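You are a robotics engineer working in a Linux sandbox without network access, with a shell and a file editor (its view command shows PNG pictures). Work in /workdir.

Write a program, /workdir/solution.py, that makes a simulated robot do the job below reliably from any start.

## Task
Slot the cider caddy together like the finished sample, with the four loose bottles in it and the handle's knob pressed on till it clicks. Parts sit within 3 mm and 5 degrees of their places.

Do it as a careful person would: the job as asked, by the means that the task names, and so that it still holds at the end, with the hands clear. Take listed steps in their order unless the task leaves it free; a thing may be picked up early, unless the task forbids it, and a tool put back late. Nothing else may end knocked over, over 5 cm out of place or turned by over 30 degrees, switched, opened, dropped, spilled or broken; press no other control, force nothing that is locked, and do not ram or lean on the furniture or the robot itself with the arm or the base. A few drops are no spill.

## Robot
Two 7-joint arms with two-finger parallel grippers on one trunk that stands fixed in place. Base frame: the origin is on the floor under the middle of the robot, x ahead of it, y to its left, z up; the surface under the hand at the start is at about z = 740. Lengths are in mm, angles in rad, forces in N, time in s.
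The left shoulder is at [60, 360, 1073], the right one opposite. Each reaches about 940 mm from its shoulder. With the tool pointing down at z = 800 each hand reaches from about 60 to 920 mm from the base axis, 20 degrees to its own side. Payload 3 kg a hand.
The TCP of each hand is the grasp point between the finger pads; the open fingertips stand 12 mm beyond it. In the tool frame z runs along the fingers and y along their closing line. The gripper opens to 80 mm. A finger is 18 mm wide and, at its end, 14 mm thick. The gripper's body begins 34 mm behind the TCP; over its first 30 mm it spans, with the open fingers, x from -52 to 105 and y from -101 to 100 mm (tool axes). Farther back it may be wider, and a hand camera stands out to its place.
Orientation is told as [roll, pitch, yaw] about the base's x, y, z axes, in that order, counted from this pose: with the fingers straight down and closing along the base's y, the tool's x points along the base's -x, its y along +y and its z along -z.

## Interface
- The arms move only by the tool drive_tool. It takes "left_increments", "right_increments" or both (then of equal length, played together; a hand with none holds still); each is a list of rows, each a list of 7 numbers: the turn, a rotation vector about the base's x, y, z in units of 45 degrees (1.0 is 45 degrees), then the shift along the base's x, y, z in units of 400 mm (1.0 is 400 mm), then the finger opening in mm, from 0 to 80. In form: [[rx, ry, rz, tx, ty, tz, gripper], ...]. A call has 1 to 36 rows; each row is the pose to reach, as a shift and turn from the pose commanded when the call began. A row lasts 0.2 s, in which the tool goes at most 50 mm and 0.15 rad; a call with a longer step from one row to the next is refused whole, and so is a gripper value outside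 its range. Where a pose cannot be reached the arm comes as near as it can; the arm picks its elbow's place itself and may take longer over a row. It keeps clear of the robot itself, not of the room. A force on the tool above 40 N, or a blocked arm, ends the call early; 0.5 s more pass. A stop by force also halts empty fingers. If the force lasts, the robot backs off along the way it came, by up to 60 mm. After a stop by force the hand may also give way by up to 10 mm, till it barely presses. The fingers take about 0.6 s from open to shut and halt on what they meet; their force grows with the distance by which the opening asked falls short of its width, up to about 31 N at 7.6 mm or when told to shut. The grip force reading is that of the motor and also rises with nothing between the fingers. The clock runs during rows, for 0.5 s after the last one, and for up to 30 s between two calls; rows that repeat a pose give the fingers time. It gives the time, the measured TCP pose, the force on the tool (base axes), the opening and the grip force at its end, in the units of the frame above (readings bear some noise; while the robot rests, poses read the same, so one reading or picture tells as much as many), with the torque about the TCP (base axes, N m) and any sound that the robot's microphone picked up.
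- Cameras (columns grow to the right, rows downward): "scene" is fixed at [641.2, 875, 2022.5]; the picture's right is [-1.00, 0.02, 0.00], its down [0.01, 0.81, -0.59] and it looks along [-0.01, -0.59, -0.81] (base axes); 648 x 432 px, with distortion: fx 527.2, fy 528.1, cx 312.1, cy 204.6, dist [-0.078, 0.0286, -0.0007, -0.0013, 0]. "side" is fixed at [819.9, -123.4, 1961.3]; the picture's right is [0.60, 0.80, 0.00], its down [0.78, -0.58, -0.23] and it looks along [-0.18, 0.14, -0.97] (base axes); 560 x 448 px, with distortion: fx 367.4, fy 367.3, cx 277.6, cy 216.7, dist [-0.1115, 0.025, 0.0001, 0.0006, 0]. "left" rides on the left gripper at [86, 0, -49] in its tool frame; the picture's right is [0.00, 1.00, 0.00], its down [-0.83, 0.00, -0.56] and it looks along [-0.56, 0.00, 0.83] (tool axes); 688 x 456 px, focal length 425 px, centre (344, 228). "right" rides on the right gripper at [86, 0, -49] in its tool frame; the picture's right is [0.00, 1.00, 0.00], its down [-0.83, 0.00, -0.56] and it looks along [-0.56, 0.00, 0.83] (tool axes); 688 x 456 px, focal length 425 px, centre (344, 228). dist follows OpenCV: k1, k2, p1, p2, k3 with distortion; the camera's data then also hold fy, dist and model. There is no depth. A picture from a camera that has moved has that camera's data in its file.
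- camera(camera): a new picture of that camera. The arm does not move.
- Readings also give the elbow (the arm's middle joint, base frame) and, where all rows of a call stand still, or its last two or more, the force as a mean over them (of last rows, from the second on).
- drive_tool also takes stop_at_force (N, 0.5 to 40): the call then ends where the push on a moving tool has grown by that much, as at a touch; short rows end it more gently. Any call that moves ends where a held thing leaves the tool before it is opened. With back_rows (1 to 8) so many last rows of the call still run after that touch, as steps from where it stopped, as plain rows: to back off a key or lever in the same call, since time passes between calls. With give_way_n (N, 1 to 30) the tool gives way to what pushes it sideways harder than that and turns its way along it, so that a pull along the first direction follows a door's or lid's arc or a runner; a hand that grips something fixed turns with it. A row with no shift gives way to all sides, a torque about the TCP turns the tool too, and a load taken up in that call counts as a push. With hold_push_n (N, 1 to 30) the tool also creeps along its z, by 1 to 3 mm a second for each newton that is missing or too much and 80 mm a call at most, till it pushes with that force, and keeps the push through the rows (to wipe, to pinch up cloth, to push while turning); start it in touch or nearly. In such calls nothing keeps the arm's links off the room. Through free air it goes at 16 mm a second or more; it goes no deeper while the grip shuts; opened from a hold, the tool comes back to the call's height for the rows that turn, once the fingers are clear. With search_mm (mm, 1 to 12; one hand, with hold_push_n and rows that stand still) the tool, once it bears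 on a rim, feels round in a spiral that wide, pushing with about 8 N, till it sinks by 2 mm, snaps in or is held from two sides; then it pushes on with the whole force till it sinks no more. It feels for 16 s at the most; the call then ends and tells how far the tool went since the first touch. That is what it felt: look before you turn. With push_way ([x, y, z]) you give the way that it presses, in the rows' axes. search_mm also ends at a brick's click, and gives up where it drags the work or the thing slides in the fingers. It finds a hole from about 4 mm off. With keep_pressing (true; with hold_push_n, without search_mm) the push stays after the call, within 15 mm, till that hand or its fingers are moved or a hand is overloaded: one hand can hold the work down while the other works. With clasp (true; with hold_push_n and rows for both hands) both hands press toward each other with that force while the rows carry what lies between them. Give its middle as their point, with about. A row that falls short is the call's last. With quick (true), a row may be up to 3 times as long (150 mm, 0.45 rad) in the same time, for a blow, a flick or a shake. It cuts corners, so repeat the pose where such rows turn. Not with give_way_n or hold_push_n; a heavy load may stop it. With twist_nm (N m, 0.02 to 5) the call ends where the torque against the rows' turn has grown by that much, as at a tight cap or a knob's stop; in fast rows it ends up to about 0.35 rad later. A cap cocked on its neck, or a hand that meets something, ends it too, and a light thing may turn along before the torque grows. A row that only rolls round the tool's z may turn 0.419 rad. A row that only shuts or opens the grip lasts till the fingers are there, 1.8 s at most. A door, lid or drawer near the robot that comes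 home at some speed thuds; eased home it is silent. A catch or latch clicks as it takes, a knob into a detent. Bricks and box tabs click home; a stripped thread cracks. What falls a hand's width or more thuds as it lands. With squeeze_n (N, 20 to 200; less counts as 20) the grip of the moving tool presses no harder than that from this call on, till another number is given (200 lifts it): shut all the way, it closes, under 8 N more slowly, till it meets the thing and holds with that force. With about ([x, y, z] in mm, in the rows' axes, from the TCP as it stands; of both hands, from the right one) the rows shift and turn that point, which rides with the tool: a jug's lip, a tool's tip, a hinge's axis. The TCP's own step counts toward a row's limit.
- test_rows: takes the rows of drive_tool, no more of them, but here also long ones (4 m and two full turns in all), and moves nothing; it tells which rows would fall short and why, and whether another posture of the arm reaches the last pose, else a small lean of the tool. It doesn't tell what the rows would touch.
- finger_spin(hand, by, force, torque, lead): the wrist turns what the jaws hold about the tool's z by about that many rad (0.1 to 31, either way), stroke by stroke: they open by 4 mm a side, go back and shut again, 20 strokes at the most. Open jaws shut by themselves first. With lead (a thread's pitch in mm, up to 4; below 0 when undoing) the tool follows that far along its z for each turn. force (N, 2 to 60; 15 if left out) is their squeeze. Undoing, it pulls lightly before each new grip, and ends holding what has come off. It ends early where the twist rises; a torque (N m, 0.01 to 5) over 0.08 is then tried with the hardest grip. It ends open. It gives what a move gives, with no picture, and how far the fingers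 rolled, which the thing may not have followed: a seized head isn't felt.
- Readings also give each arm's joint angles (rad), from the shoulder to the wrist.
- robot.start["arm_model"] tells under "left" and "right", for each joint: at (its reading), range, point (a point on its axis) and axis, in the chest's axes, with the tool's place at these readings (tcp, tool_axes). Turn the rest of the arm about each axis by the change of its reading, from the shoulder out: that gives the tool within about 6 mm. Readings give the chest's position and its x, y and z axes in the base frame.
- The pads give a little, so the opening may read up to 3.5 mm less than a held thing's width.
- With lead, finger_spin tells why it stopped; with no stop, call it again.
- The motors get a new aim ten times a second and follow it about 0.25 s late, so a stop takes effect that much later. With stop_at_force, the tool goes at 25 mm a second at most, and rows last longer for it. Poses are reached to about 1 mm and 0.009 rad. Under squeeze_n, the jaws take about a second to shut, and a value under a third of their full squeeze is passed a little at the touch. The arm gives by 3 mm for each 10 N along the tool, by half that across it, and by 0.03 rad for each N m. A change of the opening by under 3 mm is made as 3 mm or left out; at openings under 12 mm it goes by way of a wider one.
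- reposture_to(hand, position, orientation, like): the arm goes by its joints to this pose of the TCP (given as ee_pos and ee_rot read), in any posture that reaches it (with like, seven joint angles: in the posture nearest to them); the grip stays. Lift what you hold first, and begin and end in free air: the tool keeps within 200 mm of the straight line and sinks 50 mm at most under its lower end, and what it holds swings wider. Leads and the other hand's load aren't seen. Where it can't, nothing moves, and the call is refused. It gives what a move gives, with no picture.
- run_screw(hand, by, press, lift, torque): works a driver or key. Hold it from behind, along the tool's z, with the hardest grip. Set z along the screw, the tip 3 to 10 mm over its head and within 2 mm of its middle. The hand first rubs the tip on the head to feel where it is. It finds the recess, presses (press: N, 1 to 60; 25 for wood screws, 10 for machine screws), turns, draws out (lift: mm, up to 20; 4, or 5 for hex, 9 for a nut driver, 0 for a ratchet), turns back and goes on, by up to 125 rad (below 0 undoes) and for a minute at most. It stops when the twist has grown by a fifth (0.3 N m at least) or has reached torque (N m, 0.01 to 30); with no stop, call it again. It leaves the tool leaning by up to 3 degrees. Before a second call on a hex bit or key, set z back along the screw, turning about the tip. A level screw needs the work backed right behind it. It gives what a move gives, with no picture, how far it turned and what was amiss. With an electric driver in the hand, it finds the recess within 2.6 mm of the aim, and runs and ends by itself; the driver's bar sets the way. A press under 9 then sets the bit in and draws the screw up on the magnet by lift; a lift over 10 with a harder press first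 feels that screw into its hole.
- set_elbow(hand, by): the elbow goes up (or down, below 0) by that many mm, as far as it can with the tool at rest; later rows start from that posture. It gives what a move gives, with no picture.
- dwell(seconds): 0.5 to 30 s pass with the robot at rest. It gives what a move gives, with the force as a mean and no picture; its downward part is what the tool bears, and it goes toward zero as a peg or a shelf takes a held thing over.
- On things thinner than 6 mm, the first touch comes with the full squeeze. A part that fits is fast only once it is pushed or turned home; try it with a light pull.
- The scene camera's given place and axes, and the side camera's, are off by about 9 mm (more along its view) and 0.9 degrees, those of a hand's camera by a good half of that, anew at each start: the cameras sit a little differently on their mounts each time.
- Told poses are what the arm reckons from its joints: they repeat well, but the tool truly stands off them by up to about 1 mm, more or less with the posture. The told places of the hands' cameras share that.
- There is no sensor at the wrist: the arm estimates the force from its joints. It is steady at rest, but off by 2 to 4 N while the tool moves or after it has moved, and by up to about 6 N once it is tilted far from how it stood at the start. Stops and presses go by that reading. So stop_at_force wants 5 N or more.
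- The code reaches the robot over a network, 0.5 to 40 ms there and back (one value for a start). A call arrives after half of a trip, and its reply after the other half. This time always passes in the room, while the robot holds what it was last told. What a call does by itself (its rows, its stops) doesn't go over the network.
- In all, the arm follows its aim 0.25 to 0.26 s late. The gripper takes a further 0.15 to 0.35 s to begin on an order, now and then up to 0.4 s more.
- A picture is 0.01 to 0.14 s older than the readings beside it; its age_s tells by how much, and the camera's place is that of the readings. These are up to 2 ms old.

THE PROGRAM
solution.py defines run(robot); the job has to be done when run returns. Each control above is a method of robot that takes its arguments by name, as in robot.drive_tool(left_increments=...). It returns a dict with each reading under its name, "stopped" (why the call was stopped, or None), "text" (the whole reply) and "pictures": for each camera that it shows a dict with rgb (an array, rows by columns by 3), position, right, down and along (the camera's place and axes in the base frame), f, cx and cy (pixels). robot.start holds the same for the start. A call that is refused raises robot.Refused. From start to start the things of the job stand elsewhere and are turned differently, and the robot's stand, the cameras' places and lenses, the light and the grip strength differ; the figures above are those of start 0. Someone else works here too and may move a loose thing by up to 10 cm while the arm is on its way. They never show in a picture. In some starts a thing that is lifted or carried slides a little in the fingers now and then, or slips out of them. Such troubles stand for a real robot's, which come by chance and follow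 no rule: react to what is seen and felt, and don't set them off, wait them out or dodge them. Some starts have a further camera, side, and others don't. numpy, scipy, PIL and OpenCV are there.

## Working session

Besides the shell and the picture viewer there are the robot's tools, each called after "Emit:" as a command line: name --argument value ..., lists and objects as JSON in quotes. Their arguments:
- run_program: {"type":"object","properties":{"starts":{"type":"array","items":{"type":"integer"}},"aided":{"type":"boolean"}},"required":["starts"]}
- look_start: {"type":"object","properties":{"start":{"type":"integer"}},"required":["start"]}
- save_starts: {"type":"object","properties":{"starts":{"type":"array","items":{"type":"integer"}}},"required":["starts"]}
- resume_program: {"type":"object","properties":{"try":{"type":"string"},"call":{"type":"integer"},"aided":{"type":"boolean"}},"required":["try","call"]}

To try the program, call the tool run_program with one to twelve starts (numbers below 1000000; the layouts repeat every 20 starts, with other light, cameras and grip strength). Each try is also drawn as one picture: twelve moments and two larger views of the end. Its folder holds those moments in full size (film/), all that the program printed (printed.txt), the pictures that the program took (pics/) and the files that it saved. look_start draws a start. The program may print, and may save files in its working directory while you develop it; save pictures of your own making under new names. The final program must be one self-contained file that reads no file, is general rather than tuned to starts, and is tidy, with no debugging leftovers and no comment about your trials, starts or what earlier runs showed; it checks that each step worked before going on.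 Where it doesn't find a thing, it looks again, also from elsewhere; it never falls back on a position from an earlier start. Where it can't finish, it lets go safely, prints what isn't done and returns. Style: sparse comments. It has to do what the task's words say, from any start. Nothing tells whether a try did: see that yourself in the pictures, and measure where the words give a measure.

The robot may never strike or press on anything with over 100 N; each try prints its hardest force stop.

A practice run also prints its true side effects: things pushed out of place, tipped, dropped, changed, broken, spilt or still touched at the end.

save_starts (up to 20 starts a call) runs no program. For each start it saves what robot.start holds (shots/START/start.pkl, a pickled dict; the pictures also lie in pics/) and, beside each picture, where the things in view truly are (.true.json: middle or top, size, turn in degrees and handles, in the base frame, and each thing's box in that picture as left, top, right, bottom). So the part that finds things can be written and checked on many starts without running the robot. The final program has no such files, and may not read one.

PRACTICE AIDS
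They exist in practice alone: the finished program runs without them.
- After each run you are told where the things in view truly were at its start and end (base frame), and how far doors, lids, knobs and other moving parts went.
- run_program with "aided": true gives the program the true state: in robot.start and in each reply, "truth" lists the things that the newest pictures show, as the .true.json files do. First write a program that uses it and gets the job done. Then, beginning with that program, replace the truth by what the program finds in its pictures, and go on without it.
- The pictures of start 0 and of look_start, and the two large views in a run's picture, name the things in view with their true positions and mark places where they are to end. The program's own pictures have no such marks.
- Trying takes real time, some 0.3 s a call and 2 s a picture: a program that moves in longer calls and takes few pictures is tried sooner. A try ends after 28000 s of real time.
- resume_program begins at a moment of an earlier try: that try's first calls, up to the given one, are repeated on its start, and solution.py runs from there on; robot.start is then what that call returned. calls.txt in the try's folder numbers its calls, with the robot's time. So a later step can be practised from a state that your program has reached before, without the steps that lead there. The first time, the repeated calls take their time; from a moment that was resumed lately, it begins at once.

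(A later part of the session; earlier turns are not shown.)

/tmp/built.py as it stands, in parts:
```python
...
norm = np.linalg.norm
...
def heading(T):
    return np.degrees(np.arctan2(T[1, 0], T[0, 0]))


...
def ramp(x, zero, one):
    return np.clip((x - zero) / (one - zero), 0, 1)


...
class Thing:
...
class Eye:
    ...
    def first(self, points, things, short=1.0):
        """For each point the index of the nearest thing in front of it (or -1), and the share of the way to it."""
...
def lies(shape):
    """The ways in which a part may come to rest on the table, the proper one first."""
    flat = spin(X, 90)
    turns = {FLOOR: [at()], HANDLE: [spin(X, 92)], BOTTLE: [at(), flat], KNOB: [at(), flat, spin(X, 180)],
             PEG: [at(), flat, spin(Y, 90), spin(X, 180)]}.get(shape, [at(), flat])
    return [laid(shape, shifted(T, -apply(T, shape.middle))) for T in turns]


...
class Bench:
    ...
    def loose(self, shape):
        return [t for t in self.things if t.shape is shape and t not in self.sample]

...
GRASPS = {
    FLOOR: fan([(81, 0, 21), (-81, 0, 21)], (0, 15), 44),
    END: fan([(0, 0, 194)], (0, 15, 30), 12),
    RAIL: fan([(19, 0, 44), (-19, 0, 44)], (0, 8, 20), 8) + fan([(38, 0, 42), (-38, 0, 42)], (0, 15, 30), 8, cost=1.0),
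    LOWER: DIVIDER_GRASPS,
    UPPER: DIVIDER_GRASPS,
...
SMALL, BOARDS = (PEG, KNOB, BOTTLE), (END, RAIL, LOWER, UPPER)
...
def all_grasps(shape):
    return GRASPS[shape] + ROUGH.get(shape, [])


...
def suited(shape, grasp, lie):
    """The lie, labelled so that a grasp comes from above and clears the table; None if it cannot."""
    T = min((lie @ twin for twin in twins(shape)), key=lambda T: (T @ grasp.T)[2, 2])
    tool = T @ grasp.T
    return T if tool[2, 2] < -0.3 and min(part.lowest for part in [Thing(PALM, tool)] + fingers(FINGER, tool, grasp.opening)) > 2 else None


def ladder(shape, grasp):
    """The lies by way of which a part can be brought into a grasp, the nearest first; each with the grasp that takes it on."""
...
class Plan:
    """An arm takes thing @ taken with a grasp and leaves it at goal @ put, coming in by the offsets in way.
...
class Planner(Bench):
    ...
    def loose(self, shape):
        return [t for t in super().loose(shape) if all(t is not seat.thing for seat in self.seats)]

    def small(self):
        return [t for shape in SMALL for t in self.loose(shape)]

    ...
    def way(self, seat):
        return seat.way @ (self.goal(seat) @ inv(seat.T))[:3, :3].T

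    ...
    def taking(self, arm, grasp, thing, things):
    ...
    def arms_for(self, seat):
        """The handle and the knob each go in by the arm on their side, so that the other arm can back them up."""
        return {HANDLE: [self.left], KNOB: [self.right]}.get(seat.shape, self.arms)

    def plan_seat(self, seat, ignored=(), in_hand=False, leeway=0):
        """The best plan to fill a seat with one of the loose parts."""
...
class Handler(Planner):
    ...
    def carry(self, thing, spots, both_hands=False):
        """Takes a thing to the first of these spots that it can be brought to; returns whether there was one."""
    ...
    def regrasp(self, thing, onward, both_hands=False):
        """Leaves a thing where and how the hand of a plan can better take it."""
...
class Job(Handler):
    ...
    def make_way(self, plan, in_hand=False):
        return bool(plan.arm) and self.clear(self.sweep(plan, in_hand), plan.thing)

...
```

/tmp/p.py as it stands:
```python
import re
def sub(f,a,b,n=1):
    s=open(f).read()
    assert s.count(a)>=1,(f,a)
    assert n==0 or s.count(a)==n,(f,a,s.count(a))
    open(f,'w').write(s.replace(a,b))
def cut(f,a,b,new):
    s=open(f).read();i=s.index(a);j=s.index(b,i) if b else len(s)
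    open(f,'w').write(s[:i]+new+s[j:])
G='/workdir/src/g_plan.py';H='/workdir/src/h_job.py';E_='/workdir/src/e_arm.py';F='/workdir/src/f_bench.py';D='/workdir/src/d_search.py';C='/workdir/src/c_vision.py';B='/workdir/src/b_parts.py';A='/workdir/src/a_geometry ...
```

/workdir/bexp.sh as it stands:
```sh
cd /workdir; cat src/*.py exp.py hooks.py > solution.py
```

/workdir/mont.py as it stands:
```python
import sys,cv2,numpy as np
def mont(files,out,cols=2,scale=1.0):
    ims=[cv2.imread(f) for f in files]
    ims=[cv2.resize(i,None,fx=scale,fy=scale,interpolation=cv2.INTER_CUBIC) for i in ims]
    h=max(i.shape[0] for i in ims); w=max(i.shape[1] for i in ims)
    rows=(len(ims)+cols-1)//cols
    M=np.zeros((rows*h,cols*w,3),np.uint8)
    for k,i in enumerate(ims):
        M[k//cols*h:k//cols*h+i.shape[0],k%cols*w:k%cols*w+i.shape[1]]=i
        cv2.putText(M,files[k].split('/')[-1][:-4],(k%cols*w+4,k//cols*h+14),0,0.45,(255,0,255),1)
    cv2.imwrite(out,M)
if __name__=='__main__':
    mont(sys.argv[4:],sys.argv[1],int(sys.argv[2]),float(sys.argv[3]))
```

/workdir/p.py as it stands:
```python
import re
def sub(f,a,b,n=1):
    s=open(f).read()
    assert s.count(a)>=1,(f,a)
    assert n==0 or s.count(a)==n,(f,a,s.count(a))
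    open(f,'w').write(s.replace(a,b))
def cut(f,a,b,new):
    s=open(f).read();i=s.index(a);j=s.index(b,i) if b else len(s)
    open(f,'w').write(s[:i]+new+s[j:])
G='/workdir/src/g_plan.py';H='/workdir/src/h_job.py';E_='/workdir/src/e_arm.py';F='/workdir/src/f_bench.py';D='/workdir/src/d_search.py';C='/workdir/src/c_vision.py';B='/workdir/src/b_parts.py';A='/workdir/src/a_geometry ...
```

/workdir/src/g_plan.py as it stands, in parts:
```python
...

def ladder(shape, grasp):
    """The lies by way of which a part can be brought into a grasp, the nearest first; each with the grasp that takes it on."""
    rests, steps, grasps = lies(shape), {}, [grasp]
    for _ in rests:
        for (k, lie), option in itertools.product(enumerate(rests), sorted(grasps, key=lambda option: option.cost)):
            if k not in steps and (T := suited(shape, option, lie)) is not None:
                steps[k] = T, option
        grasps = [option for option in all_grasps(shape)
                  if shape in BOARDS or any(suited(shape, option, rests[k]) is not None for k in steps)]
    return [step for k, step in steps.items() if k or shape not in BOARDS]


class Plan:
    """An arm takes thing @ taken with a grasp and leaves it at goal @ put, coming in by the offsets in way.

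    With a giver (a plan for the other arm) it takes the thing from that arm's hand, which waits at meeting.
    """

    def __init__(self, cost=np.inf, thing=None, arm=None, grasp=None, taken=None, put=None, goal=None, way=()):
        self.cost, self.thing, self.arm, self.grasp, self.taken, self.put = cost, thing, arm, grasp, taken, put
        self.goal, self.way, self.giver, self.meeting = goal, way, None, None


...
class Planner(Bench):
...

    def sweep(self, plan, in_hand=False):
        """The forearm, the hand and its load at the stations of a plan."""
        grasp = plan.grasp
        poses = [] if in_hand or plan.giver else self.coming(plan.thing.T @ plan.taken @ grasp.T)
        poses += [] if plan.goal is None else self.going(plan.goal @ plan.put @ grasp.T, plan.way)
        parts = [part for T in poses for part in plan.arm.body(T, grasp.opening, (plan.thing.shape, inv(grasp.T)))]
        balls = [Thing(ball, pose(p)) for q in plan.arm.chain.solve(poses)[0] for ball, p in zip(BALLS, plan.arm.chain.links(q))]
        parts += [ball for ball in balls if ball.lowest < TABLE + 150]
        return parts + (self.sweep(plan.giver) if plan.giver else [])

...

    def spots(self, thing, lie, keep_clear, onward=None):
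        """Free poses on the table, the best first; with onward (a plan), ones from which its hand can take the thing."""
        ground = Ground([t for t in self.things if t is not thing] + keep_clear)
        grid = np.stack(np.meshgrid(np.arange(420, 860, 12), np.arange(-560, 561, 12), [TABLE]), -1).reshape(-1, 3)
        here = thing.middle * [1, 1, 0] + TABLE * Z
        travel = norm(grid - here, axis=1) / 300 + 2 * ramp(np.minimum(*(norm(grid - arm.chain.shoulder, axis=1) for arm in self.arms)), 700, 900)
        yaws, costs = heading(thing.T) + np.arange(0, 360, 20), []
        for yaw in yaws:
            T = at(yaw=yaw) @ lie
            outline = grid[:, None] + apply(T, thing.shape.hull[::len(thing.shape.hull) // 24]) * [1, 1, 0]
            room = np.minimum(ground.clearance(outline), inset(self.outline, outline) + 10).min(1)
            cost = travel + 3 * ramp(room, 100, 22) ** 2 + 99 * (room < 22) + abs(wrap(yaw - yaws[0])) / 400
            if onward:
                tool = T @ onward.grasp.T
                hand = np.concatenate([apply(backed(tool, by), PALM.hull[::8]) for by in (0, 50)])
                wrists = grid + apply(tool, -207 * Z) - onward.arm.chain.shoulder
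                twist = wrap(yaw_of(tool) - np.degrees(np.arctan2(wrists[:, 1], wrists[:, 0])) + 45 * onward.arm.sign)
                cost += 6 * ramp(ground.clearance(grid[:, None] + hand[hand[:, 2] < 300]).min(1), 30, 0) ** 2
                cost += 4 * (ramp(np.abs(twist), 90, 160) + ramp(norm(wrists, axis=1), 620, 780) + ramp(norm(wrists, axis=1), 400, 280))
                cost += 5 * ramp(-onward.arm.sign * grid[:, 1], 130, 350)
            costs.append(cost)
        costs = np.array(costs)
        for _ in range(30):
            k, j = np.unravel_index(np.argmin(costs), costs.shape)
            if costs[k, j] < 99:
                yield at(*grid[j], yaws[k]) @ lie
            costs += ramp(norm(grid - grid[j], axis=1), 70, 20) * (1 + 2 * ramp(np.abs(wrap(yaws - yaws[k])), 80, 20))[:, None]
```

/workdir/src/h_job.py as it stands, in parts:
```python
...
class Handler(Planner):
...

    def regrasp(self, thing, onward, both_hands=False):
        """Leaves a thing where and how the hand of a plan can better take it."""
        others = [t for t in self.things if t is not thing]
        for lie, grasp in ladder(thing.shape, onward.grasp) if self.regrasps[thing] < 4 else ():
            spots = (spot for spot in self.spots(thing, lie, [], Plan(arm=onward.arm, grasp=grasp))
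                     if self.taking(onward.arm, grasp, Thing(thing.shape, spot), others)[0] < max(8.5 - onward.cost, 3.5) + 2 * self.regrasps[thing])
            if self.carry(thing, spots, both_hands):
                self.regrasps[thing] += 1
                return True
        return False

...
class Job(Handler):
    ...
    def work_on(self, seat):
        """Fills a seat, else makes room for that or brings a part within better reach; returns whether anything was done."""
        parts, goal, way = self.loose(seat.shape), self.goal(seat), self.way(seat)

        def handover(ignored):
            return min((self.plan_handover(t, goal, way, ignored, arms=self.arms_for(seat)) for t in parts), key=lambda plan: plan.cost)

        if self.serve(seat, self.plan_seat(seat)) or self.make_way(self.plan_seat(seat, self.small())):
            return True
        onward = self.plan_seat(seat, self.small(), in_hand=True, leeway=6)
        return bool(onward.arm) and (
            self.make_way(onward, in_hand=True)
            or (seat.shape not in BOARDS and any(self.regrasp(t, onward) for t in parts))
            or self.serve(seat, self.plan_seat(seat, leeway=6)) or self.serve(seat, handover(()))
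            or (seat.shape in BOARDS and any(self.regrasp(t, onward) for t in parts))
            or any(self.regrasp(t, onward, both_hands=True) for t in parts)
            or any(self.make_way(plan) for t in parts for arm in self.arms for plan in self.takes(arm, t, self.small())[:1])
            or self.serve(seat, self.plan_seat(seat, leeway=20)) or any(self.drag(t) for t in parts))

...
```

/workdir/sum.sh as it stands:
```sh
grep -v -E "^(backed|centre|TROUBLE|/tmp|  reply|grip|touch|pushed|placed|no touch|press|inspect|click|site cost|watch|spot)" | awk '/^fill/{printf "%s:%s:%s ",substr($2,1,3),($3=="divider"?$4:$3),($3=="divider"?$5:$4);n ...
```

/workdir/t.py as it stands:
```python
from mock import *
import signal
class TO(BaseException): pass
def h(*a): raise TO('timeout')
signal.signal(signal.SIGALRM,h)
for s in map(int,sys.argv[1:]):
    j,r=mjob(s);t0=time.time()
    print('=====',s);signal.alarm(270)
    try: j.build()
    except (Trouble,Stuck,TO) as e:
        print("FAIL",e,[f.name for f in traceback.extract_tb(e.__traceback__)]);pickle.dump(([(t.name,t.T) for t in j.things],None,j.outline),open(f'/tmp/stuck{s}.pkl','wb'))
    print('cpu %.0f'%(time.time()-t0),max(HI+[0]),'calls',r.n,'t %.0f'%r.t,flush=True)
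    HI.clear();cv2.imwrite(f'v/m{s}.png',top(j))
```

```bash
cd /workdir && cat > q.py <<'EOF'
from p import *
cut(G,"def ladder(shape, grasp):","class Plan:",'''def ladder(shape, onwards):
    """The lies by way of which a part can be brought into the grasp of one of some plans, each with the plan that takes it on."""
    rests, steps, plans = lies(shape), {}, onwards
    for _ in rests:
        for plan, (k, lie) in itertools.product(sorted(plans, key=lambda plan: plan.cost), enumerate(rests)):
            if k not in steps and (T := suited(shape, plan.grasp, lie)) is not None:
                steps[k] = T, plan
        plans = [Plan(grasp.cost, arm=onwards[0].arm, grasp=grasp) for grasp in all_grasps(shape)
                 if shape in BOARDS or any(suited(shape, grasp, rests[k]) is not None for k in steps)]
    return [step for k, step in steps.items() if k or shape not in BOARDS]


''')
sub(G,'''    def sweep(self, plan, in_hand=False):''','''    def onwards(self, seat):
        """The ways to fill a seat with a part that is already in a hand, the best first."""
        goal = self.goal(seat)
        thing = min(self.loose(seat.shape), key=lambda t: norm(t.p - goal[:3, 3]))
        plans = [self.plan(thing, goal, self.way(seat), self.small(), True, 18, [arm], [grasp])
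                 for arm in self.arms_for(seat) for grasp in GRASPS[seat.shape]]
        return sorted((plan for plan in plans if plan.arm), key=lambda plan: plan.cost)

    def sweep(self, plan, in_hand=False):''')
cut(H,"    def regrasp(self, thing, onward, both_hands=False):","            if self.carry(thing, spots, both_hands):",'''    def regrasp(self, thing, onwards, both_hands=False):
        """Leaves a thing where and how the hand of one of some plans can better take it."""
        others = [t for t in self.things if t is not thing]
        for lie, onward in ladder(thing.shape, onwards) if self.regrasps[thing] < 4 else ():
            limit = max(8.5 - onward.cost, 3.5) + 2 * self.regrasps[thing]
            spots = (spot for spot in self.spots(thing, lie, [], onward) if self.taking(onward.arm, onward.grasp, Thing(thing.shape, spot), others)[0] < limit)
''')
sub(H,'''        onward = self.plan_seat(seat, self.small(), in_hand=True, leeway=6)
        return bool(onward.arm) and (
            self.make_way(onward, in_hand=True)
''','''        onwards = self.onwards(seat)
        return bool(onwards) and (
            self.make_way(onwards[0], in_hand=True)
''')
sub(H,"self.regrasp(t, onward","self.regrasp(t, onwards",3)
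EOF
python3 q.py; sh bexp.sh; (python3 tf.py 1 3 9 27 | sh sum.sh > /tmp/a.txt &  python3 tf.py 31 6 30 | sh sum.sh > /tmp/b.txt; wait); cat /tmp/a.txt /tmp/b.txt
```

```text
#1/5/end1/694,-151/gap3 [>end drag 0.0] [>end drag 0.0] [>end drag 0.0] [>end drag 0.0] [>end drag 0.0] FAIL no way to bring the end to its place ['advance']
cpu 18

#3/16/rai1/653,145/gap0 [>rail drag 0.0] rai:right+:9.0 cpu 11

#9/5/end1/692,-168/gap6 [>end drag 0.0] [>end drag 0.0] end:left+:5.9 cpu 12

#27/0/rai1/715,-125/gap7 [>rail drag 0.0] [>rail drag 0.0] [>rail right 10.5] rai:left+:7.7 cpu 24

#31/9/upp1/624,-20/gap8 [>upper drag 0.0] [>upper drag 0.0] [>upper drag 0.0] [>upper drag 0.0] [>upper drag 0.0] FAIL no way to bring the upper divider to its place ['advance']
cpu 31

#6/5/kno2/529,-366/gap3 [>knob drag 0.0] [>knob drag 0.0] [>knob drag 0.0] [>knob drag 0.0] [>knob drag 0.0] FAIL no way to bring the knob to its place ['advance']
cpu 68

#30/0/kno1/512,-368/gap56 [>knob right 6.1] kno:right:8.9 cpu 24
```

```bash
cd /workdir && (python3 tf.py 1 31 | grep -E "^shift|==" > /tmp/a.txt &  python3 tf.py 6 | grep -E "^shift|==" > /tmp/b.txt; wait); cat /tmp/a.txt /tmp/b.txt; python3 mont.py v/m.png 2 1 v/f1.png v/f31.png v/f6.png
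```

```text
===== 1/5/end1/694,-151/gap3
shift end [ -6.21 -23.18   0.  ] drag 0
shift end [23.18 -6.21  0.  ] drag 0
shift end [-12.    20.78   0.  ] drag 0
shift end [ -6.21 -23.18   0.  ] drag 0
shift end [ 0. 24.  0.] drag 0
===== 31/9/upp1/624,-20/gap8
shift upper divider [-23.18  -6.21  -0.  ] drag 0
shift upper divider [-24.   0.   0.] drag 0
shift upper divider [23.18 -6.21  0.  ] drag 0
shift upper divider [-23.18   6.21   0.  ] drag 0
shift upper divider [23.18 -6.21  0.  ] drag 0
===== 6/5/kno2/529,-366/gap3
shift knob [-12.   -20.78   0.  ] drag 0
shift knob [-16.97 -16.97   0.  ] drag 0
shift knob [-16.97 -16.97   0.  ] drag 0
shift knob [-6.21 23.18 -0.  ] drag 0
shift knob [-16.97 -16.97   0.  ] drag 0
```

View /workdir/v/m.png

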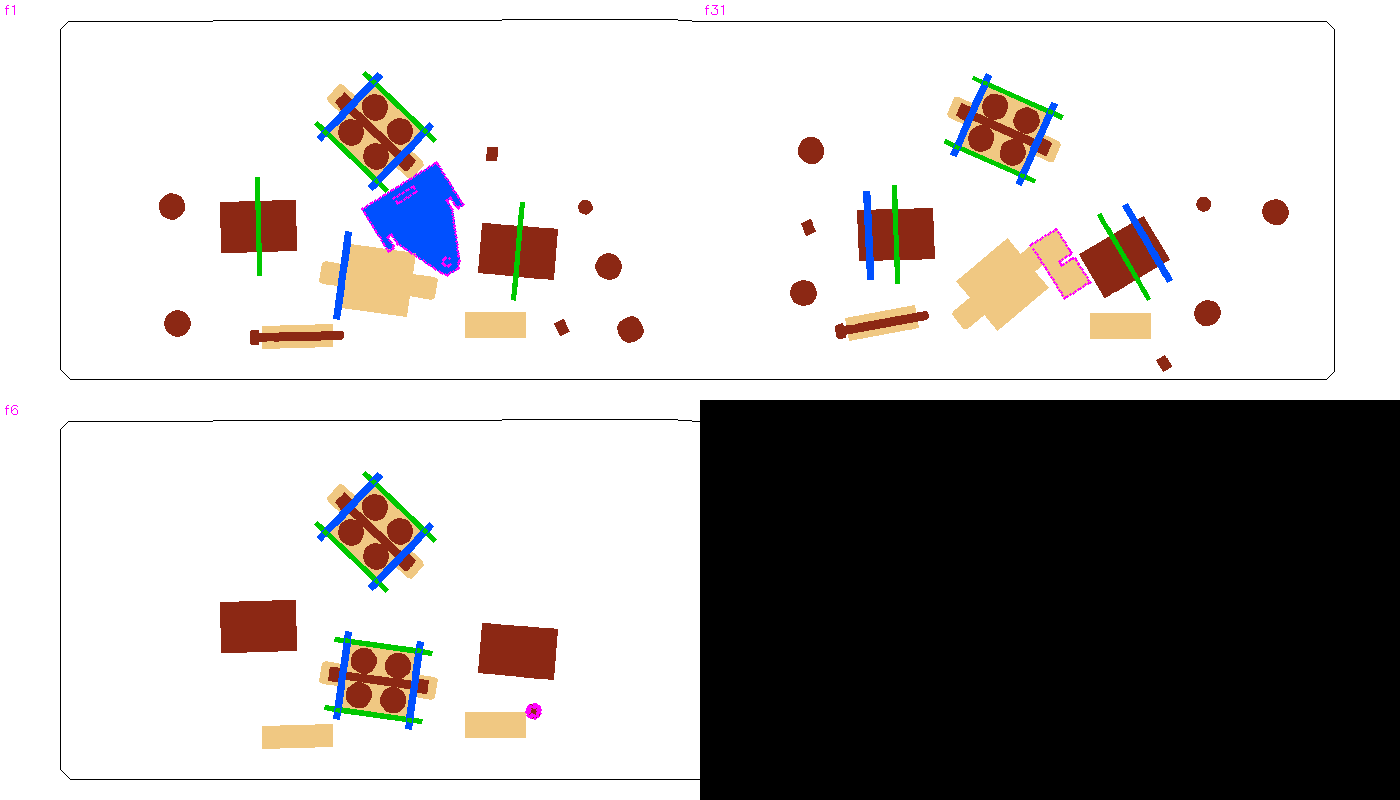

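```bash
cd /workdir && cat e3.py; python3 e3.py 31 6 2>&1 | cut -c1-300
```

```text
from tf import *
for n in map(int,sys.argv[1:]):
    rng=np.random.default_rng(n);shape=[LOWER,END,PEG,RAIL,BOTTLE,HANDLE,KNOB,UPPER][n%8];st=[0,1,3,5,9,14,16,19][rng.integers(8)]
    j,seat,thing,k=staged(st,shape,rng);print('==',n,shape.name,k,thing.middle,thing.T[:3,2])
    things=[t for t in j.things if t is not thing];G_=j.all_grasps(shape)
    for a in j.arms:
        print(a.side,'takes',[(G_.index(p.grasp),round(p.cost,1)) for p in j.takes(a,thing)][:8],'free',len(j.takes(a,thing,things)),'nosmall',len(j.takes(a,thing,j.small())),
          'puts',[(i,round(c,1)) for i,g in enumerate(GRASPS[shape]) for c,p in [j.putting(a,g,shape,j.goal(seat),j.way(seat),things)] if p is not None])
== 31 upper divider 1 [623.73 -20.11 744.  ] [-0.54  0.84  0.  ]
Traceback (most recent call last):
  File "/workdir/e3.py", line 5, in <module>
    things=[t for t in j.things if t is not thing];G_=j.all_grasps(shape)
                                                      ^^^^^^^^^^^^
AttributeError: 'MJob' object has no attribute 'all_grasps'
```

```bash
cd /workdir && sed -i 's/j.all_grasps/all_grasps/' e3.py; python3 e3.py 31 6 2>&1 | cut -c1-400
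```

```text
== 31 upper divider 1 [623.73 -20.11 744.  ] [-0.54  0.84  0.  ]
left takes [] free 35 nosmall 0 puts [(0, np.float64(1.2)), (1, np.float64(2.8)), (2, np.float64(1.9)), (4, np.float64(2.3)), (5, np.float64(1.4)), (6, np.float64(2.1)), (7, np.float64(2.6)), (8, np.float64(2.5)), (10, np.float64(0.2)), (11, np.float64(0.4)), (12, np.float64(0.2)), (13, np.float64(0.6)), (14, np.float64(0.2)), (15, np.float64(3.6)), (16, np.float64(0.5)), (17, np.float64(0.4)), (1
right takes [] free 34 nosmall 0 puts [(0, np.float64(1.0)), (1, np.float64(2.4)), (2, np.float64(2.2)), (4, np.float64(4.1)), (5, np.float64(1.0)), (6, np.float64(1.9)), (7, np.float64(2.4)), (8, np.float64(4.8)), (10, np.float64(0.0)), (11, np.float64(0.0)), (12, np.float64(0.6)), (13, np.float64(1.8)), (14, np.float64(2.3)), (15, np.float64(6.2)), (17, np.float64(0.0)), (18, np.float64(0.4)), (
== 6 knob 2 [ 528.7  -366.35  750.5 ] [ 0. -0. -1.]
left takes [] free 2 nosmall 0 puts [(5, np.float64(9.0)), (6, np.float64(10.1)), (7, np.float64(8.9)), (8, np.float64(10.2))]
right takes [(21, np.float64(3.4)), (22, np.float64(4.2)), (23, np.float64(4.6))] free 5 nosmall 3 puts [(0, np.float64(2.6)), (1, np.float64(2.9)), (2, np.float64(2.8)), (3, np.float64(3.4)), (4, np.float64(3.3)), (5, np.float64(3.2)), (6, np.float64(3.1)), (7, np.float64(3.2)), (8, np.float64(3.1))]
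```

```bash
cd /workdir && cat > q.py <<'EOF'
from p import *
sub(G,'''    def spots(self, thing, lie, keep_clear, onward=None):
        """Free poses on the table, the best first; with onward (a plan), ones from which its hand can take the thing."""''','''    def spots(self, thing, lie, keep_clear, onward=None, both_hands=False):
        """Free poses on the table, the best first; with onward (a plan), ones from which its hand can take the thing."""''')
sub(G,'''        yaws, costs = heading(thing.T) + np.arange(0, 360, 20), []
''','''        travel += both_hands * 5 * ramp(np.abs(grid[:, 1]), 130, 350)
        yaws, costs = heading(thing.T) + np.arange(0, 360, 20), []
''')
sub(H,'''            spots = (spot for spot in self.spots(thing, lie, [], onward) if self.taking(onward.arm, onward.grasp, Thing(thing.shape, spot), others)[0] < limit)
''','''            spots = (spot for spot in self.spots(thing, lie, [], onward, both_hands)
                     if self.taking(onward.arm, onward.grasp, Thing(thing.shape, spot), others)[0] < limit)
''')
EOF
python3 q.py; sh bexp.sh; (python3 tf.py 6 | sh sum.sh > /tmp/a.txt; python3 t.py 2 7 | sh sum.sh >> /tmp/a.txt &  python3 t.py 13 17 | sh sum.sh > /tmp/b.txt; wait); cat /tmp/a.txt /tmp/b.txt
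```

```text
#6/5/kno2/529,-366/gap3 [>knob left+ 8.9] kno:right:6.5 cpu 27

#2 rehearsal [638.  32. 740.] 82.0 [0.   0.92 3.52 4.13 1.09 0.65 3.56 4.78 2.18 2.85 0.48 0.39 0.52 0.42 4.91 2.73]
[>peg left 1.3] low:left:3.5 upp:right:4.1 end:left:1.1 end:right:0.7 [>bottle left 1.4] (nw) [>bottle left 1.3] peg:left:5.0 peg:right:8.2 rai:right:2.2 rai:left:2.9 bot:left:1.3 bot:left:1.7 bot:right:1.0 bot:right:1.1 han:left:4.9 kno:right:5.9 cpu 100 254 calls 394 t 809

#7 rehearsal [558. -40. 740.] 98.0 [0.   0.8  4.49 3.93 0.6  0.55 5.6  3.48 2.13 2.2  0.52 0.42 0.45 0.38 5.77 2.41]
[>peg right 2.4] [>knob right 7.7] low:left:4.5 upp:right:3.9 end:left:0.6 end:right:0.6 [>bottle left 1.2] [>peg right 4.6] peg:left:7.7 peg:right:4.8 rai:left:2.1 rai:right:2.6 bot:left:0.9 bot:left:1.0 bot:right:1.0 bot:right:1.7 han:left:5.8 kno:right:5.4 cpu 136 254 calls 415 t 876

#13 rehearsal [622.  24. 740.] 50.0 [0.   0.85 3.59 4.69 0.5  0.67 5.08 4.83 2.15 2.04 0.58 0.55 0.43 0.29 5.52 4.81]
[>peg right 1.6] (nw) slide holder [  0. -36.   0.] 3.3077754097086
low:left:3.6 upp:right:4.7 end:left:0.5 end:right:0.7 [>peg right 2.8] peg:left:6.7 [>peg right 7.1] peg:left:7.2 rai:left:2.1 rai:right:2.0 bot:left:1.1 bot:left:1.1 bot:right:1.1 bot:right:0.9 han:left:5.5 kno:right:7.0 cpu 105 324 calls 409 t 863

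#17 stuck at end
rehearsal [590.  64. 740.] 106.0 [ 0.    0.6   4.54  4.19  0.53 27.5 ]
rehearsal [582.  24. 740.] 98.0 [0.   0.68 4.35 4.14 0.61 0.48 4.1  3.67 2.07 2.35 0.44 0.33 0.54 0.47 4.04 2.55]
slide rack [-12.64  33.71  -0.11] 0.7626292823548828
low:left:4.4 upp:right:4.1 end:left:0.6 end:right:0.5 [>peg right 4.9] peg:left:6.0 [>bottle right 1.9] peg:right:5.4 rai:right:2.1 rai:left:2.4 bot:left:1.0 bot:right:1.8 bot:right:1.4 bot:left:1.7 han:left:4.0 kno:right:5.6 cpu 95 274 calls 394 t 832
```

```bash
cd /workdir && rm -rf src_021 && cp -r src src_021; df -h /workdir | tail -1; free -m
```

```text
/dev/vda        252G  2.7G   79G   4% /
               total        used        free      shared  buff/cache   available
Mem:            3984         332        3562          13         312        3651
Swap:              0           0           0
```

Emit:
run_program --starts '[0,2,4,7,13,17]' --aided true

```text
start 0: the program ran to its end; ended at 1306 s after 813 calls; force stops 0; side effects: none; picture: runs/021_start0/film.png
truly, at the start (base frame, mm): caddy floor middle [581.0, -5.0, 754.0], turned 31.0 degrees; caddy divider middle [767.0, 176.0, 778.0], turned 16.0 degrees; caddy divider middle [761.0, -266.0, 778.0], turned -29.0 degrees; caddy end middle [736.0, 282.0, 849.0], turned 16.0 degrees; locking peg middle [668.0, -501.0, 766.0], turned 144.0 degrees; caddy rail middle [752.0, 229.0, 773.0], turned 16.0 degrees; caddy end middle [708.0, -362.0, 849.0], turned -29.0 degrees; locking peg middle [677.0, -442.0, 766.0], turned 10.0 degrees; caddy rail middle [735.0, -314.0, 773.0], turned -29.0 degrees; pear cider bottle middle [614.0, 423.0, 806.0], turned 5.0 degrees; pear cider bottle middle [817.0, 384.0, 806.0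], turned 116.0 degrees; pear cider bottle middle [754.0, -522.0, 806.0], turned -82.0 degrees; pear cider bottle middle [776.0, -51.0, 806.0], turned -56.0 degrees; caddy handle middle [581.0, 277.0, 764.0], turned -21.0 degrees; handle knob middle [668.0, -185.0, 751.0], turned -102.0 degrees; key holder middle [550.0, -240.0, 755.0], turned -90.0 degrees
truly, at the end (base frame, mm): caddy floor middle [613.0, -15.0, 754.0], turned 90.0 degrees; caddy divider middle [613.0, -16.0, 798.0], turned -90.0 degrees; caddy divider middle [613.0, -15.0, 798.0], turned 0.0 degrees; caddy end middle [614.0, 56.0, 841.0], turned 0.0 degrees; locking peg middle [613.0, -104.0, 770.0], turned -180.0 degrees; caddy rail middle [545.0, -15.0, 815.0], turned -90.0 degrees; caddy end middle [613.0, -87.0, 841.0], turned 0.0 degrees; locking peg middle [614.0, 74.0, 770.0], turned 0.0 degrees; caddy rail middle [682.0, -15.0, 815.0], turned 90.0 degrees; pear cider bottle middle [579.0, 19.0, 834.0], turned -99.0 degrees; pear cider bottle middle [648.0, 19.0, 834.0], turned 35.0 degrees; pear cider bottle middle [579.0, -51.0, 834.0], turned 40.0 degrees; pear cider bottle middle [648.0, -48.0, 834.0], turned 103.0 degrees; caddy handle middle [614.0, -16.0, 919.0], turned 0.0 degrees; handle knob middle [613.0, -106.0, 919.0], turned 0.0 degrees
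The knob clicked home.

start 2: the program ran to its end; ended at 1205 s after 757 calls; force stops 0; side effects: none; picture: runs/021_start2/film.png
truly, at the start (base frame, mm): caddy floor middle [592.0, -71.0, 754.0], turned 166.0 degrees; caddy divider middle [787.0, 191.0, 778.0], turned -35.0 degrees; caddy divider middle [682.0, -216.0, 778.0], turned 14.0 degrees; caddy end middle [851.0, 281.0, 849.0], turned -35.0 degrees; locking peg middle [641.0, 51.0, 766.0], turned -52.0 degrees; caddy rail middle [819.0, 236.0, 773.0], turned -35.0 degrees; caddy end middle [709.0, -323.0, 849.0], turned 14.0 degrees; locking peg middle [538.0, -399.0, 766.0], turned -143.0 degrees; caddy rail middle [695.0, -270.0, 773.0], turned 14.0 degrees; pear cider bottle middle [627.0, 310.0, 806.0], turned 176.0 degrees; pear cider bottle middle [705.0, 414.0, 806.0], turned 24.0 degrees; pear cider bottle middle [724.0, -536.0, 806.0], turned -177.0 degrees; pear cider bottle middle [673.0, -442.0, 806.0], turned 127.0 degrees; caddy handle middle [511.0, 247.0, 764.0], turned 4.0 degrees; handle knob middle [540.0, -523.0, 751.0], turned 34.0 degrees; handle rest middle [512.0, 247.0, 752.0], turned -86.0 degrees
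truly, at the end (base frame, mm): caddy floor middle [646.0, 31.0, 754.0], turned -98.0 degrees; caddy divider middle [646.0, 31.0, 798.0], turned -98.0 degrees; caddy divider middle [647.0, 31.0, 798.0], turned -9.0 degrees; caddy end middle [656.0, 104.0, 841.0], turned -8.0 degrees; locking peg middle [659.0, 120.0, 770.0], turned -8.0 degrees; caddy rail middle [714.0, 22.0, 815.0], turned -98.0 degrees; caddy end middle [635.0, -40.0, 841.0], turned -8.0 degrees; locking peg middle [634.0, -58.0, 770.0], turned -8.0 degrees; caddy rail middle [577.0, 41.0, 815.0], turned 82.0 degrees; pear cider bottle middle [618.0, 70.0, 834.0], turned 81.0 degrees; pear cider bottle middle [686.0, 59.0, 834.0], turned 150.0 degrees; pear cider bottle middle [676.0, -7.0, 834.0], turned -94.0 degrees; pear cider bottle middle [608.0, 2.0, 834.0], turned -133.0 degrees; caddy handle middle [646.0, 33.0, 919.0], turned -9.0 degrees; handle knob middle [633.0, -56.0, 919.0], turned 172.0 degrees
The knob clicked home.

start 4: the program ran to its end; ended at 1269 s after 785 calls; force stops 0; side effects: none; picture: runs/021_start4/film.png
truly, at the start (base frame, mm): caddy floor middle [553.0, 45.0, 754.0], turned 149.0 degrees; caddy divider middle [780.0, 243.0, 778.0], turned 39.0 degrees; caddy divider middle [645.0, -133.0, 778.0], turned 28.0 degrees; caddy end middle [711.0, 329.0, 849.0], turned 39.0 degrees; locking peg middle [417.0, -170.0, 766.0], turned -74.0 degrees; caddy rail middle [745.0, 286.0, 773.0], turned 39.0 degrees; caddy end middle [697.0, -231.0, 849.0], turned 28.0 degrees; locking peg middle [552.0, -118.0, 766.0], turned -108.0 degrees; caddy rail middle [671.0, -182.0, 773.0], turned 28.0 degrees; pear cider bottle middle [564.0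, 444.0, 806.0], turned -107.0 degrees; pear cider bottle middle [763.0, 524.0, 806.0], turned -10.0 degrees; pear cider bottle middle [645.0, -389.0, 806.0], turned -23.0 degrees; pear cider bottle middle [848.0, -350.0, 806.0], turned 97.0 degrees; caddy handle middle [496.0, 289.0, 764.0], turned -8.0 degrees; handle knob middle [775.0, -360.0, 751.0], turned -149.0 degrees; key holder middle [500.0, -190.0, 755.0], turned -90.0 degrees
truly, at the end (base frame, mm): caddy floor middle [566.0, 56.0, 754.0], turned 66.0 degrees; caddy divider middle [566.0, 56.0, 798.0], turned 66.0 degrees; caddy divider middle [567.0, 56.0, 798.0], turned -24.0 degrees; caddy end middle [594.0, 122.0, 841.0], turned -24.0 degrees; locking peg middle [531.0, -25.0, 770.0], turned -24.0 degrees; caddy rail middle [628.0, 29.0, 815.0], turned -114.0 degrees; caddy end middle [536.0, -10.0, 841.0], turned -24.0 degrees; locking peg middle [603.0, 138.0, 770.0], turned -24.0 degrees; caddy rail middle [502.0, 85.0, 815.0], turned 66.0 degrees; pear cider bottle middle [550.0, 101.0, 834.0], turned 122.0 degrees; pear cider bottle middle [611.0, 74.0, 834.0], turned -126.0 degrees; pear cider bottle middle [521.0, 38.0, 834.0], turned 59.0 degrees; pear cider bottle middle [584.0, 10.0, 834.0], turned -19.0 degrees; caddy handle middle [565.0, 57.0, 919.0], turned -24.0 degrees; handle knob middle [529.0, -25.0, 919.0], turned -24.0 degrees
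Setback: the left arm was stopped: out of reach.
The knob clicked home.

start 7: the program ran to its end; ended at 1725 s after 1223 calls; force stops 0; side effects: none; picture: runs/021_start7/film.png
truly, at the start (base frame, mm): caddy floor middle [576.0, -80.0, 754.0], turned -44.0 degrees; caddy divider middle [714.0, 115.0, 778.0], turned 26.0 degrees; caddy divider middle [665.0, -275.0, 778.0], turned 0.0 degrees; caddy end middle [665.0, 214.0, 849.0], turned 26.0 degrees; locking peg middle [412.0, -40.0, 766.0], turned -34.0 degrees; caddy rail middle [689.0, 164.0, 773.0], turned 26.0 degrees; caddy end middle [665.0, -385.0, 849.0], turned 0.0 degrees; locking peg middle [440.0, -363.0, 766.0], turned -84.0 degrees; caddy rail middle [665.0, -330.0, 773.0], turned 0.0 degrees; pear cider bottle middle [659.0, 372.0, 806.0], turned -127.0 degrees; pear cider bottle middle [558.0, 355.0, 806.0], turned -47.0 degrees; pear cider bottle middle [624.0, -456.0, 806.0], turned -112.0 degrees; pear cider bottle middle [851.0, -268.0, 806.0], turned -163.0 degrees; caddy handle middle [470.0, 193.0, 764.0], turned -1.0 degrees; handle knob middle [559.0, -241.0, 751.0], turned -127.0 degrees; key holder middle [500.0, -290.0, 755.0], turned -90.0 degrees
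truly, at the end (base frame, mm): caddy floor middle [565.0, -53.0, 754.0], turned 90.0 degrees; caddy divider middle [565.0, -51.0, 798.0], turned 90.0 degrees; caddy divider middle [565.0, -51.0, 798.0], turned 0.0 degrees; caddy end middle [565.0, 20.0, 841.0], turned 0.0 degrees; locking peg middle [564.0, -142.0, 770.0], turned 0.0 degrees; caddy rail middle [634.0, -52.0, 815.0], turned -90.0 degrees; caddy end middle [564.0, -125.0, 841.0], turned 0.0 degrees; locking peg middle [566.0, 37.0, 770.0], turned 180.0 degrees; caddy rail middle [496.0, -52.0, 815.0], turned 90.0 degrees; pear cider bottle middle [530.0, -19.0, 834.0], turned 125.0 degrees; pear cider bottle middle [599.0, -19.0, 834.0], turned -121.0 degrees; pear cider bottle middle [532.0, -87.0, 834.0], turned 10.0 degrees; pear cider bottle middle [600.0, -88.0, 834.0], turned 123.0 degrees; caddy handle middle [565.0, -51.0, 919.0], turned 0.0 degrees; handle knob middle [565.0, -141.0, 919.0], turned 180.0 degrees
Setback: no clear way for the left arm.
Setback: no clear way for the left arm.
Setback: the peg does not go in.
Setback: the peg does not go in.
Setback: the peg has shifted in the fingers.
The knob clicked home.

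start 13: the program ran to its end; ended at 438 s after 260 calls; force stops 0; side effects: none; picture: runs/021_start13/film.png
truly, at the start (base frame, mm): caddy floor middle [697.0, 68.0, 754.0], turned -3.0 degrees; caddy divider middle [723.0, 207.0, 778.0], turned 10.0 degrees; caddy divider middle [744.0, -76.0, 778.0], turned -5.0 degrees; caddy end middle [704.0, 316.0, 849.0], turned 10.0 degrees; locking peg middle [776.0, -250.0, 766.0], turned -88.0 degrees; caddy rail middle [713.0, 261.0, 773.0], turned 10.0 degrees; caddy end middle [734.0, -185.0, 849.0], turned -5.0 degrees; locking peg middle [490.0, 49.0, 766.0], turned 61.0 degrees; caddy rail middle [739.0, -131.0, 773.0], turned -5.0 degrees; pear cider bottle middle [760.0, 422.0, 806.0], turned 96.0 degrees; pear cider bottle middle [587.0, 487.0, 806.0], turned -3.0 degrees; pear cider bottle middle [513.0, -348.0, 806.0], turned -171.0 degrees; pear cider bottle middle [562.0, -455.0, 806.0], turned 97.0 degrees; caddy handle middle [529.0, 247.0, 764.0], turned 19.0 degrees; handle knob middle [632.0, -279.0, 751.0], turned 138.0 degrees; grooved holder middle [713.0, 261.0, 754.0], turned -80.0 degrees
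truly, at the end (base frame, mm): caddy floor middle [621.0, 23.0, 754.0], turned -130.0 degrees; caddy divider middle [621.0, 23.0, 798.0], turned -130.0 degrees; caddy divider middle [621.0, 23.0, 798.0], turned 140.0 degrees; caddy end middle [666.0, 79.0, 841.0], turned -40.0 degrees; locking peg middle [776.0, -250.0, 766.0], turned -88.0 degrees; caddy rail middle [713.0, 261.0, 773.0], turned 10.0 degrees; caddy end middle [734.0, -186.0, 849.0], turned -5.0 degrees; locking peg middle [684.0, -393.0, 766.0], turned -119.0 degrees; caddy rail middle [739.0, -131.0, 773.0], turned -5.0 degrees; pear cider bottle middle [760.0, 422.0, 806.0], turned 96.0 degrees; pear cider bottle middle [587.0, 487.0, 806.0], turned -3.0 degrees; pear cider bottle middle [513.0, -348.0, 806.0], turned -171.0 degrees; pear cider bottle middle [562.0, -455.0, 806.0], turned 97.0 degrees; caddy handle middle [529.0, 247.0, 764.0], turned 19.0 degrees; handle knob middle [632.0, -279.0, 751.0], turned 138.0 degrees
Cannot go on: no way to bring the end to its place.
Not done: one end is not in the caddy.
Not done: one peg is not in the caddy.
Not done: one peg is not in the caddy.
Not done: one rail is not in the caddy.
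Not done: one rail is not in the caddy.
Not done: one bottle is not in the caddy.
Not done: one bottle is not in the caddy.
Not done: one bottle is not in the caddy.
Not done: one bottle is not in the caddy.
Not done: one handle is not in the caddy.
Not done: one knob is not in the caddy.
Not done: the knob has not clicked home.

start 17: the program ran to its end; ended at 1343 s after 894 calls; force stops 0; side effects: none; picture: runs/021_start17/film.png
truly, at the start (base frame, mm): caddy floor middle [575.0, 40.0, 754.0], turned 176.0 degrees; caddy divider middle [811.0, 210.0, 778.0], turned 20.0 degrees; caddy divider middle [708.0, -176.0, 778.0], turned 7.0 degrees; caddy end middle [772.0, 313.0, 849.0], turned 20.0 degrees; locking peg middle [843.0, -326.0, 766.0], turned -22.0 degrees; caddy rail middle [791.0, 262.0, 773.0], turned 20.0 degrees; caddy end middle [723.0, -285.0, 849.0], turned 7.0 degrees; locking peg middle [618.0, -337.0, 766.0], turned 96.0 degrees; caddy rail middle [716.0, -230.0, 773.0], turned 7.0 degrees; pear cider bottle middle [640.0, 428.0, 806.0], turned -124.0 degrees; pear cider bottle middle [877.0, 452.0, 806.0], turned 110.0 degrees; pear cider bottle middle [852.0, -404.0, 806.0], turned -20.0 degrees; pear cider bottle middle [547.0, -371.0, 806.0], turned -166.0 degrees; caddy handle middle [589.0, 278.0, 764.0], turned -3.0 degrees; handle knob middle [493.0, -196.0, 751.0], turned -171.0 degrees; key holder middle [550.0, -190.0, 755.0], turned -90.0 degrees
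truly, at the end (base frame, mm): caddy floor middle [574.0, 31.0, 754.0], turned 106.0 degrees; caddy divider middle [575.0, 32.0, 798.0], turned -74.0 degrees; caddy divider middle [575.0, 33.0, 798.0], turned 16.0 degrees; caddy end middle [554.0, 101.0, 841.0], turned 16.0 degrees; locking peg middle [599.0, -55.0, 770.0], turned 16.0 degrees; caddy rail middle [640.0, 50.0, 815.0], turned -75.0 degrees; caddy end middle [593.0, -39.0, 841.0], turned 16.0 degrees; locking peg middle [549.0, 117.0, 770.0], turned -164.0 degrees; caddy rail middle [508.0, 12.0, 815.0], turned 106.0 degrees; pear cider bottle middle [531.0, 53.0, 834.0], turned 143.0 degrees; pear cider bottle middle [617.0, 6.0, 834.0], turned -9.0 degrees; pear cider bottle middle [551.0, -12.0, 834.0], turned -158.0 degrees; pear cider bottle middle [599.0, 73.0, 834.0], turned 152.0 degrees; caddy handle middle [589.0, 278.0, 764.0], turned -3.0 degrees; handle knob middle [493.0, -196.0, 751.0], turned -171.0 degrees
Setback: the peg does not go in.
Setback: the peg has shifted in the fingers.
Cannot go on: no way to bring the handle to its place.
Not done: one handle is not in the caddy.
Not done: one knob is not in the caddy.
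Not done: the knob has not clicked home.
```

```bash
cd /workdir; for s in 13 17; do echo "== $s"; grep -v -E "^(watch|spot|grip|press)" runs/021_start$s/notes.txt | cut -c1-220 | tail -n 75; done
```

```text
== 13
--- step 1 call 89 pic 24 cpu 29
site cost 9.087996432444301 ['holder']
rehearsal [622.  24. 740.] 50.0 [0.   0.84 3.72 4.69 0.5  0.67 5.17 4.83 2.15 2.04 0.58 0.55 0.43 0.29
 5.53 4.81]
shift peg [ 684. -392.  740.] [0. 0. 1.] right 1.1904366658020833
  raise the left camera cannot get a view of the peg ['shift', '<genexpr>', 'carry', 'set_down', 'send_watcher', 'approach']
no watcher
--- step 2 call 112 pic 30 cpu 43
slide holder [  0. -36.   0.] 3.206683518310668
--- step 3 call 127 pic 33 cpu 44
--- step 4 call 153 pic 39 cpu 46
--- step 5 call 153 pic 39 cpu 47
fill lower divider left 3.7 [-42.   0.  53.] [ 0.  0. -1.]
pushed False [ 0.6 -0.1  3.5] [ 1.6 -1.2  2.5] 0.2914768503729808
placed lower divider [0.37 0.21] [-0.06 -0.43 -0.03 -0.11  0.02 -0.18]
--- step 6 call 188 pic 49 cpu 50
fill upper divider right 4.7 [-42.   0.  53.] [ 0.  0. -1.]
pushed False [1.6 1.2 2.8] [ 2.2  0.4 -1.8] -0.3276137310217727
placed upper divider [0.43 0.43] [-0.07 -0.31 -0.21  0.1  -0.05 -0.41]
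--- step 7 call 221 pic 59 cpu 53
fill end left 0.5 [  0.   0. 198.] [ 0.  0. -1.]
pushed False [ 2.2  0.9 -0.9] [ 2.1 -0.6  1.4] -0.20386514509613066
placed end [0.66 0.09] [ 0.52 -0.26 -0.08 -0.06  0.07  0.02]
--- step 8 call 254 pic 69 cpu 56
== 17
fill peg left 6.3 [ 0.    9.43 47.06] [-0.   -0.86 -0.52]
pushed True [-1.6 -0.1  1.1] [-0.6  0.4 -0.9] 1.3669598445208022
placed peg [0.64 0.18] [0.47 0.12 0.37 0.13 0.1  0.08]
--- step 10 call 335 pic 91 cpu 69
shift bottle [ 516. -548.  740.] [0. 0. 1.] right 1.8296277256490843
--- step 11 call 364 pic 97 cpu 72
fill peg right 5.9 [ 0.    9.43 47.06] [-0.   -0.86 -0.52]
pushed True [-1.2 -0.9 -0.3] [-0.6 -0.9  2.3] 25.08791414753659
caught 1
pushed True [-1.  -1.4  0.7] [0.1 0.3 0.5] 2.571758522385854
pushed True [-0.3 -1.8  0.7] [-0.6  0.9  0.3] 2.6314544921728444
caught 1
pushed True [-0.6 -0.4  0.1] [-0.8  1.8  0.5] 24.83324043028082
caught 1
pushed True [-1.6 -0.2 -0.5] [-0.9  1.8  1.1] 25.25983356411119
caught 1
pushed True [-0.7  0.2 -0.8] [-0.9  1.6  0.9] 24.78229765888013
caught 1
pushed True [-1.6 -0.4  0.2] [-1.3  1.6  0. ] 24.5798197022658
caught 1
pushed True [-0.7 -0.9  0.9] [-0.6  0.3  0.4] 2.5151459958704345
pushed True [-0.5 -1.1  0. ] [-0.8  0.3  0.4] 2.2990431849559694
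caught 1
pushed True [-0.7  0.  -0.2] [-0.8 -0.4  0.8] 23.232014977085445
caught 1
  raise the peg does not go in ['advance', '<genexpr>', 'work_on', 'serve', 'fill', 'insert']
TROUBLE the peg does not go in
--- step 12 call 514 pic 161 cpu 86
fill peg right 7.2 [-0.   -8.46 48.15] [ 0.    0.62 -0.79]
  raise the left camera cannot get a view of the peg ['work_on', 'serve', 'fill', 'watch_seat', 'send_watcher', 'approach']
no watcher
  raise the peg has shifted in the fingers ['<genexpr>', 'work_on', 'serve', 'fill', 'insert', 'mind_hold']
TROUBLE the peg has shifted in the fingers
--- step 13 call 549 pic 169 cpu 90
fill peg right 8.2 [-0.   -8.62 48.02] [ 0.    0.66 -0.75]
  raise the left camera cannot get a view of the peg ['work_on', 'serve', 'fill', 'watch_seat', 'send_watcher', 'approach']
no watcher
pushed True [-0.5 -0.9  0.9] [-1.1 -0.1  1.1] 0.04015965582847839
placed peg [1.34 0.8 ] [-0.43  0.92  0.45 -0.68  0.41  0.07]
--- step 14 call 587 pic 181 cpu 93
fill rail right 2.1 [-36.96   0.    45.86] [-0.26  0.   -0.97]
pushed False [-0.2  0.2  6.6] [-2.1 -0.3  1. ] 0.43855198807324625
placed rail [0.83 0.07] [ 0.37  0.64 -0.36 -0.02  0.03  0.06]
--- step 15 call 618 pic 191 cpu 100
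fill rail left 2.6 [-36.96   0.    45.86] [-0.26  0.   -0.97]
pushed False [ 0.4 -1.4  2. ] [-1.4 -1.1 -0.6] 0.5259717639882029
placed rail [0.44 0.5 ] [-0.15  0.52  0.08  0.24  0.07 -0.43]
--- step 16 call 655 pic 201 cpu 105
fill bottle left 0.9 [  0.   0. 126.] [ 0.  0. -1.]
pushed False [-3.8 -0.1  0.2] [ 0.4  0.2 -0.8] 0.07148134577752745
placed bottle [0.99 0.01] [-0.79  0.55 -0.14 -0.01 -0.01 -0.  ]
--- step 17 call 687 pic 211 cpu 118
fill bottle right 1.5 [  1.04   0.   125.86] [-0.26  0.   -0.97]
pushed False [-0.6  0.1 -1.2] [-2.3  0.1  0.7] -0.005465635283892435
placed bottle [0.97 0.01] [-0.94  0.16 -0.11 -0.   -0.01 -0.  ]
--- step 18 call 721 pic 223 cpu 127
fill bottle right 1.4 [  1.04   0.   125.86] [-0.26  0.   -0.97]
pushed False [-2.1  1.7  3.5] [-1.  -0.7  0. ] 0.7995053428983245
placed bottle [1.66 0.07] [ 1.57 -0.31  0.11 -0.04  0.06  0.  ]
--- step 19 call 763 pic 237 cpu 135
fill bottle left 1.6 [ -1.69   0.   125.63] [ 0.42  0.   -0.91]
pushed False [-1.7  0.7  0.4] [-1.3 -0.1 -0.7] 0.5119009821224592
placed bottle [2.   0.08] [-1.65  0.99 -0.02  0.01 -0.08 -0.  ]
--- step 20 call 794 pic 247 cpu 140
inspect lower divider 1.1/0.2 upper divider 1.9/0.3 end 1.1/0.1 end 1.0/0.2 peg 1.4/0.7 peg 1.1/0.6 rail 0.6/0.1 rail 0.6/0.7 bottle 1.7/0.0 bottle 0.8/0.0 bottle 3.7/0.0 bottle 3.6/0.1
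correct bottle [3.73 0.04] 1.066998097644883
pushed False [-2.1  1.1 -1.8] [-0.1 -0.3  0.3] -0.034708418436966974
placed bottle [0.76 0.06] [ 0.72  0.31 -0.14  0.05 -0.02  0.  ]
--- step 21 call 833 pic 259 cpu 147
inspect lower divider 1.1/0.2 upper divider 1.9/0.3 end 1.2/0.3 end 0.9/0.3 peg 1.0/0.9 peg 1.0/0.6 rail 0.5/0.3 rail 0.7/0.6 bottle 1.8/0.1 bottle 0.7/0.1 bottle 0.6/0.1 bottle 3.8/0.1
correct bottle [3.8  0.06] 1.2111552275212203
pushed False [0.  0.7 0.8] [-1.4 -0.2  0. ] 0.33756332393658134
placed bottle [0.59 0.02] [-0.11  0.57  0.04 -0.01 -0.01 -0.  ]
--- step 22 call 874 pic 271 cpu 155
inspect lower divider 1.1/0.2 upper divider 1.9/0.3 end 1.0/0.3 end 1.1/0.2 peg 1.1/0.6 peg 1.0/0.7 rail 0.6/0.2 rail 0.8/0.7 bottle 1.2/0.1 bottle 1.0/0.1 bottle 0.6/0.1 bottle 1.1/0.1
```

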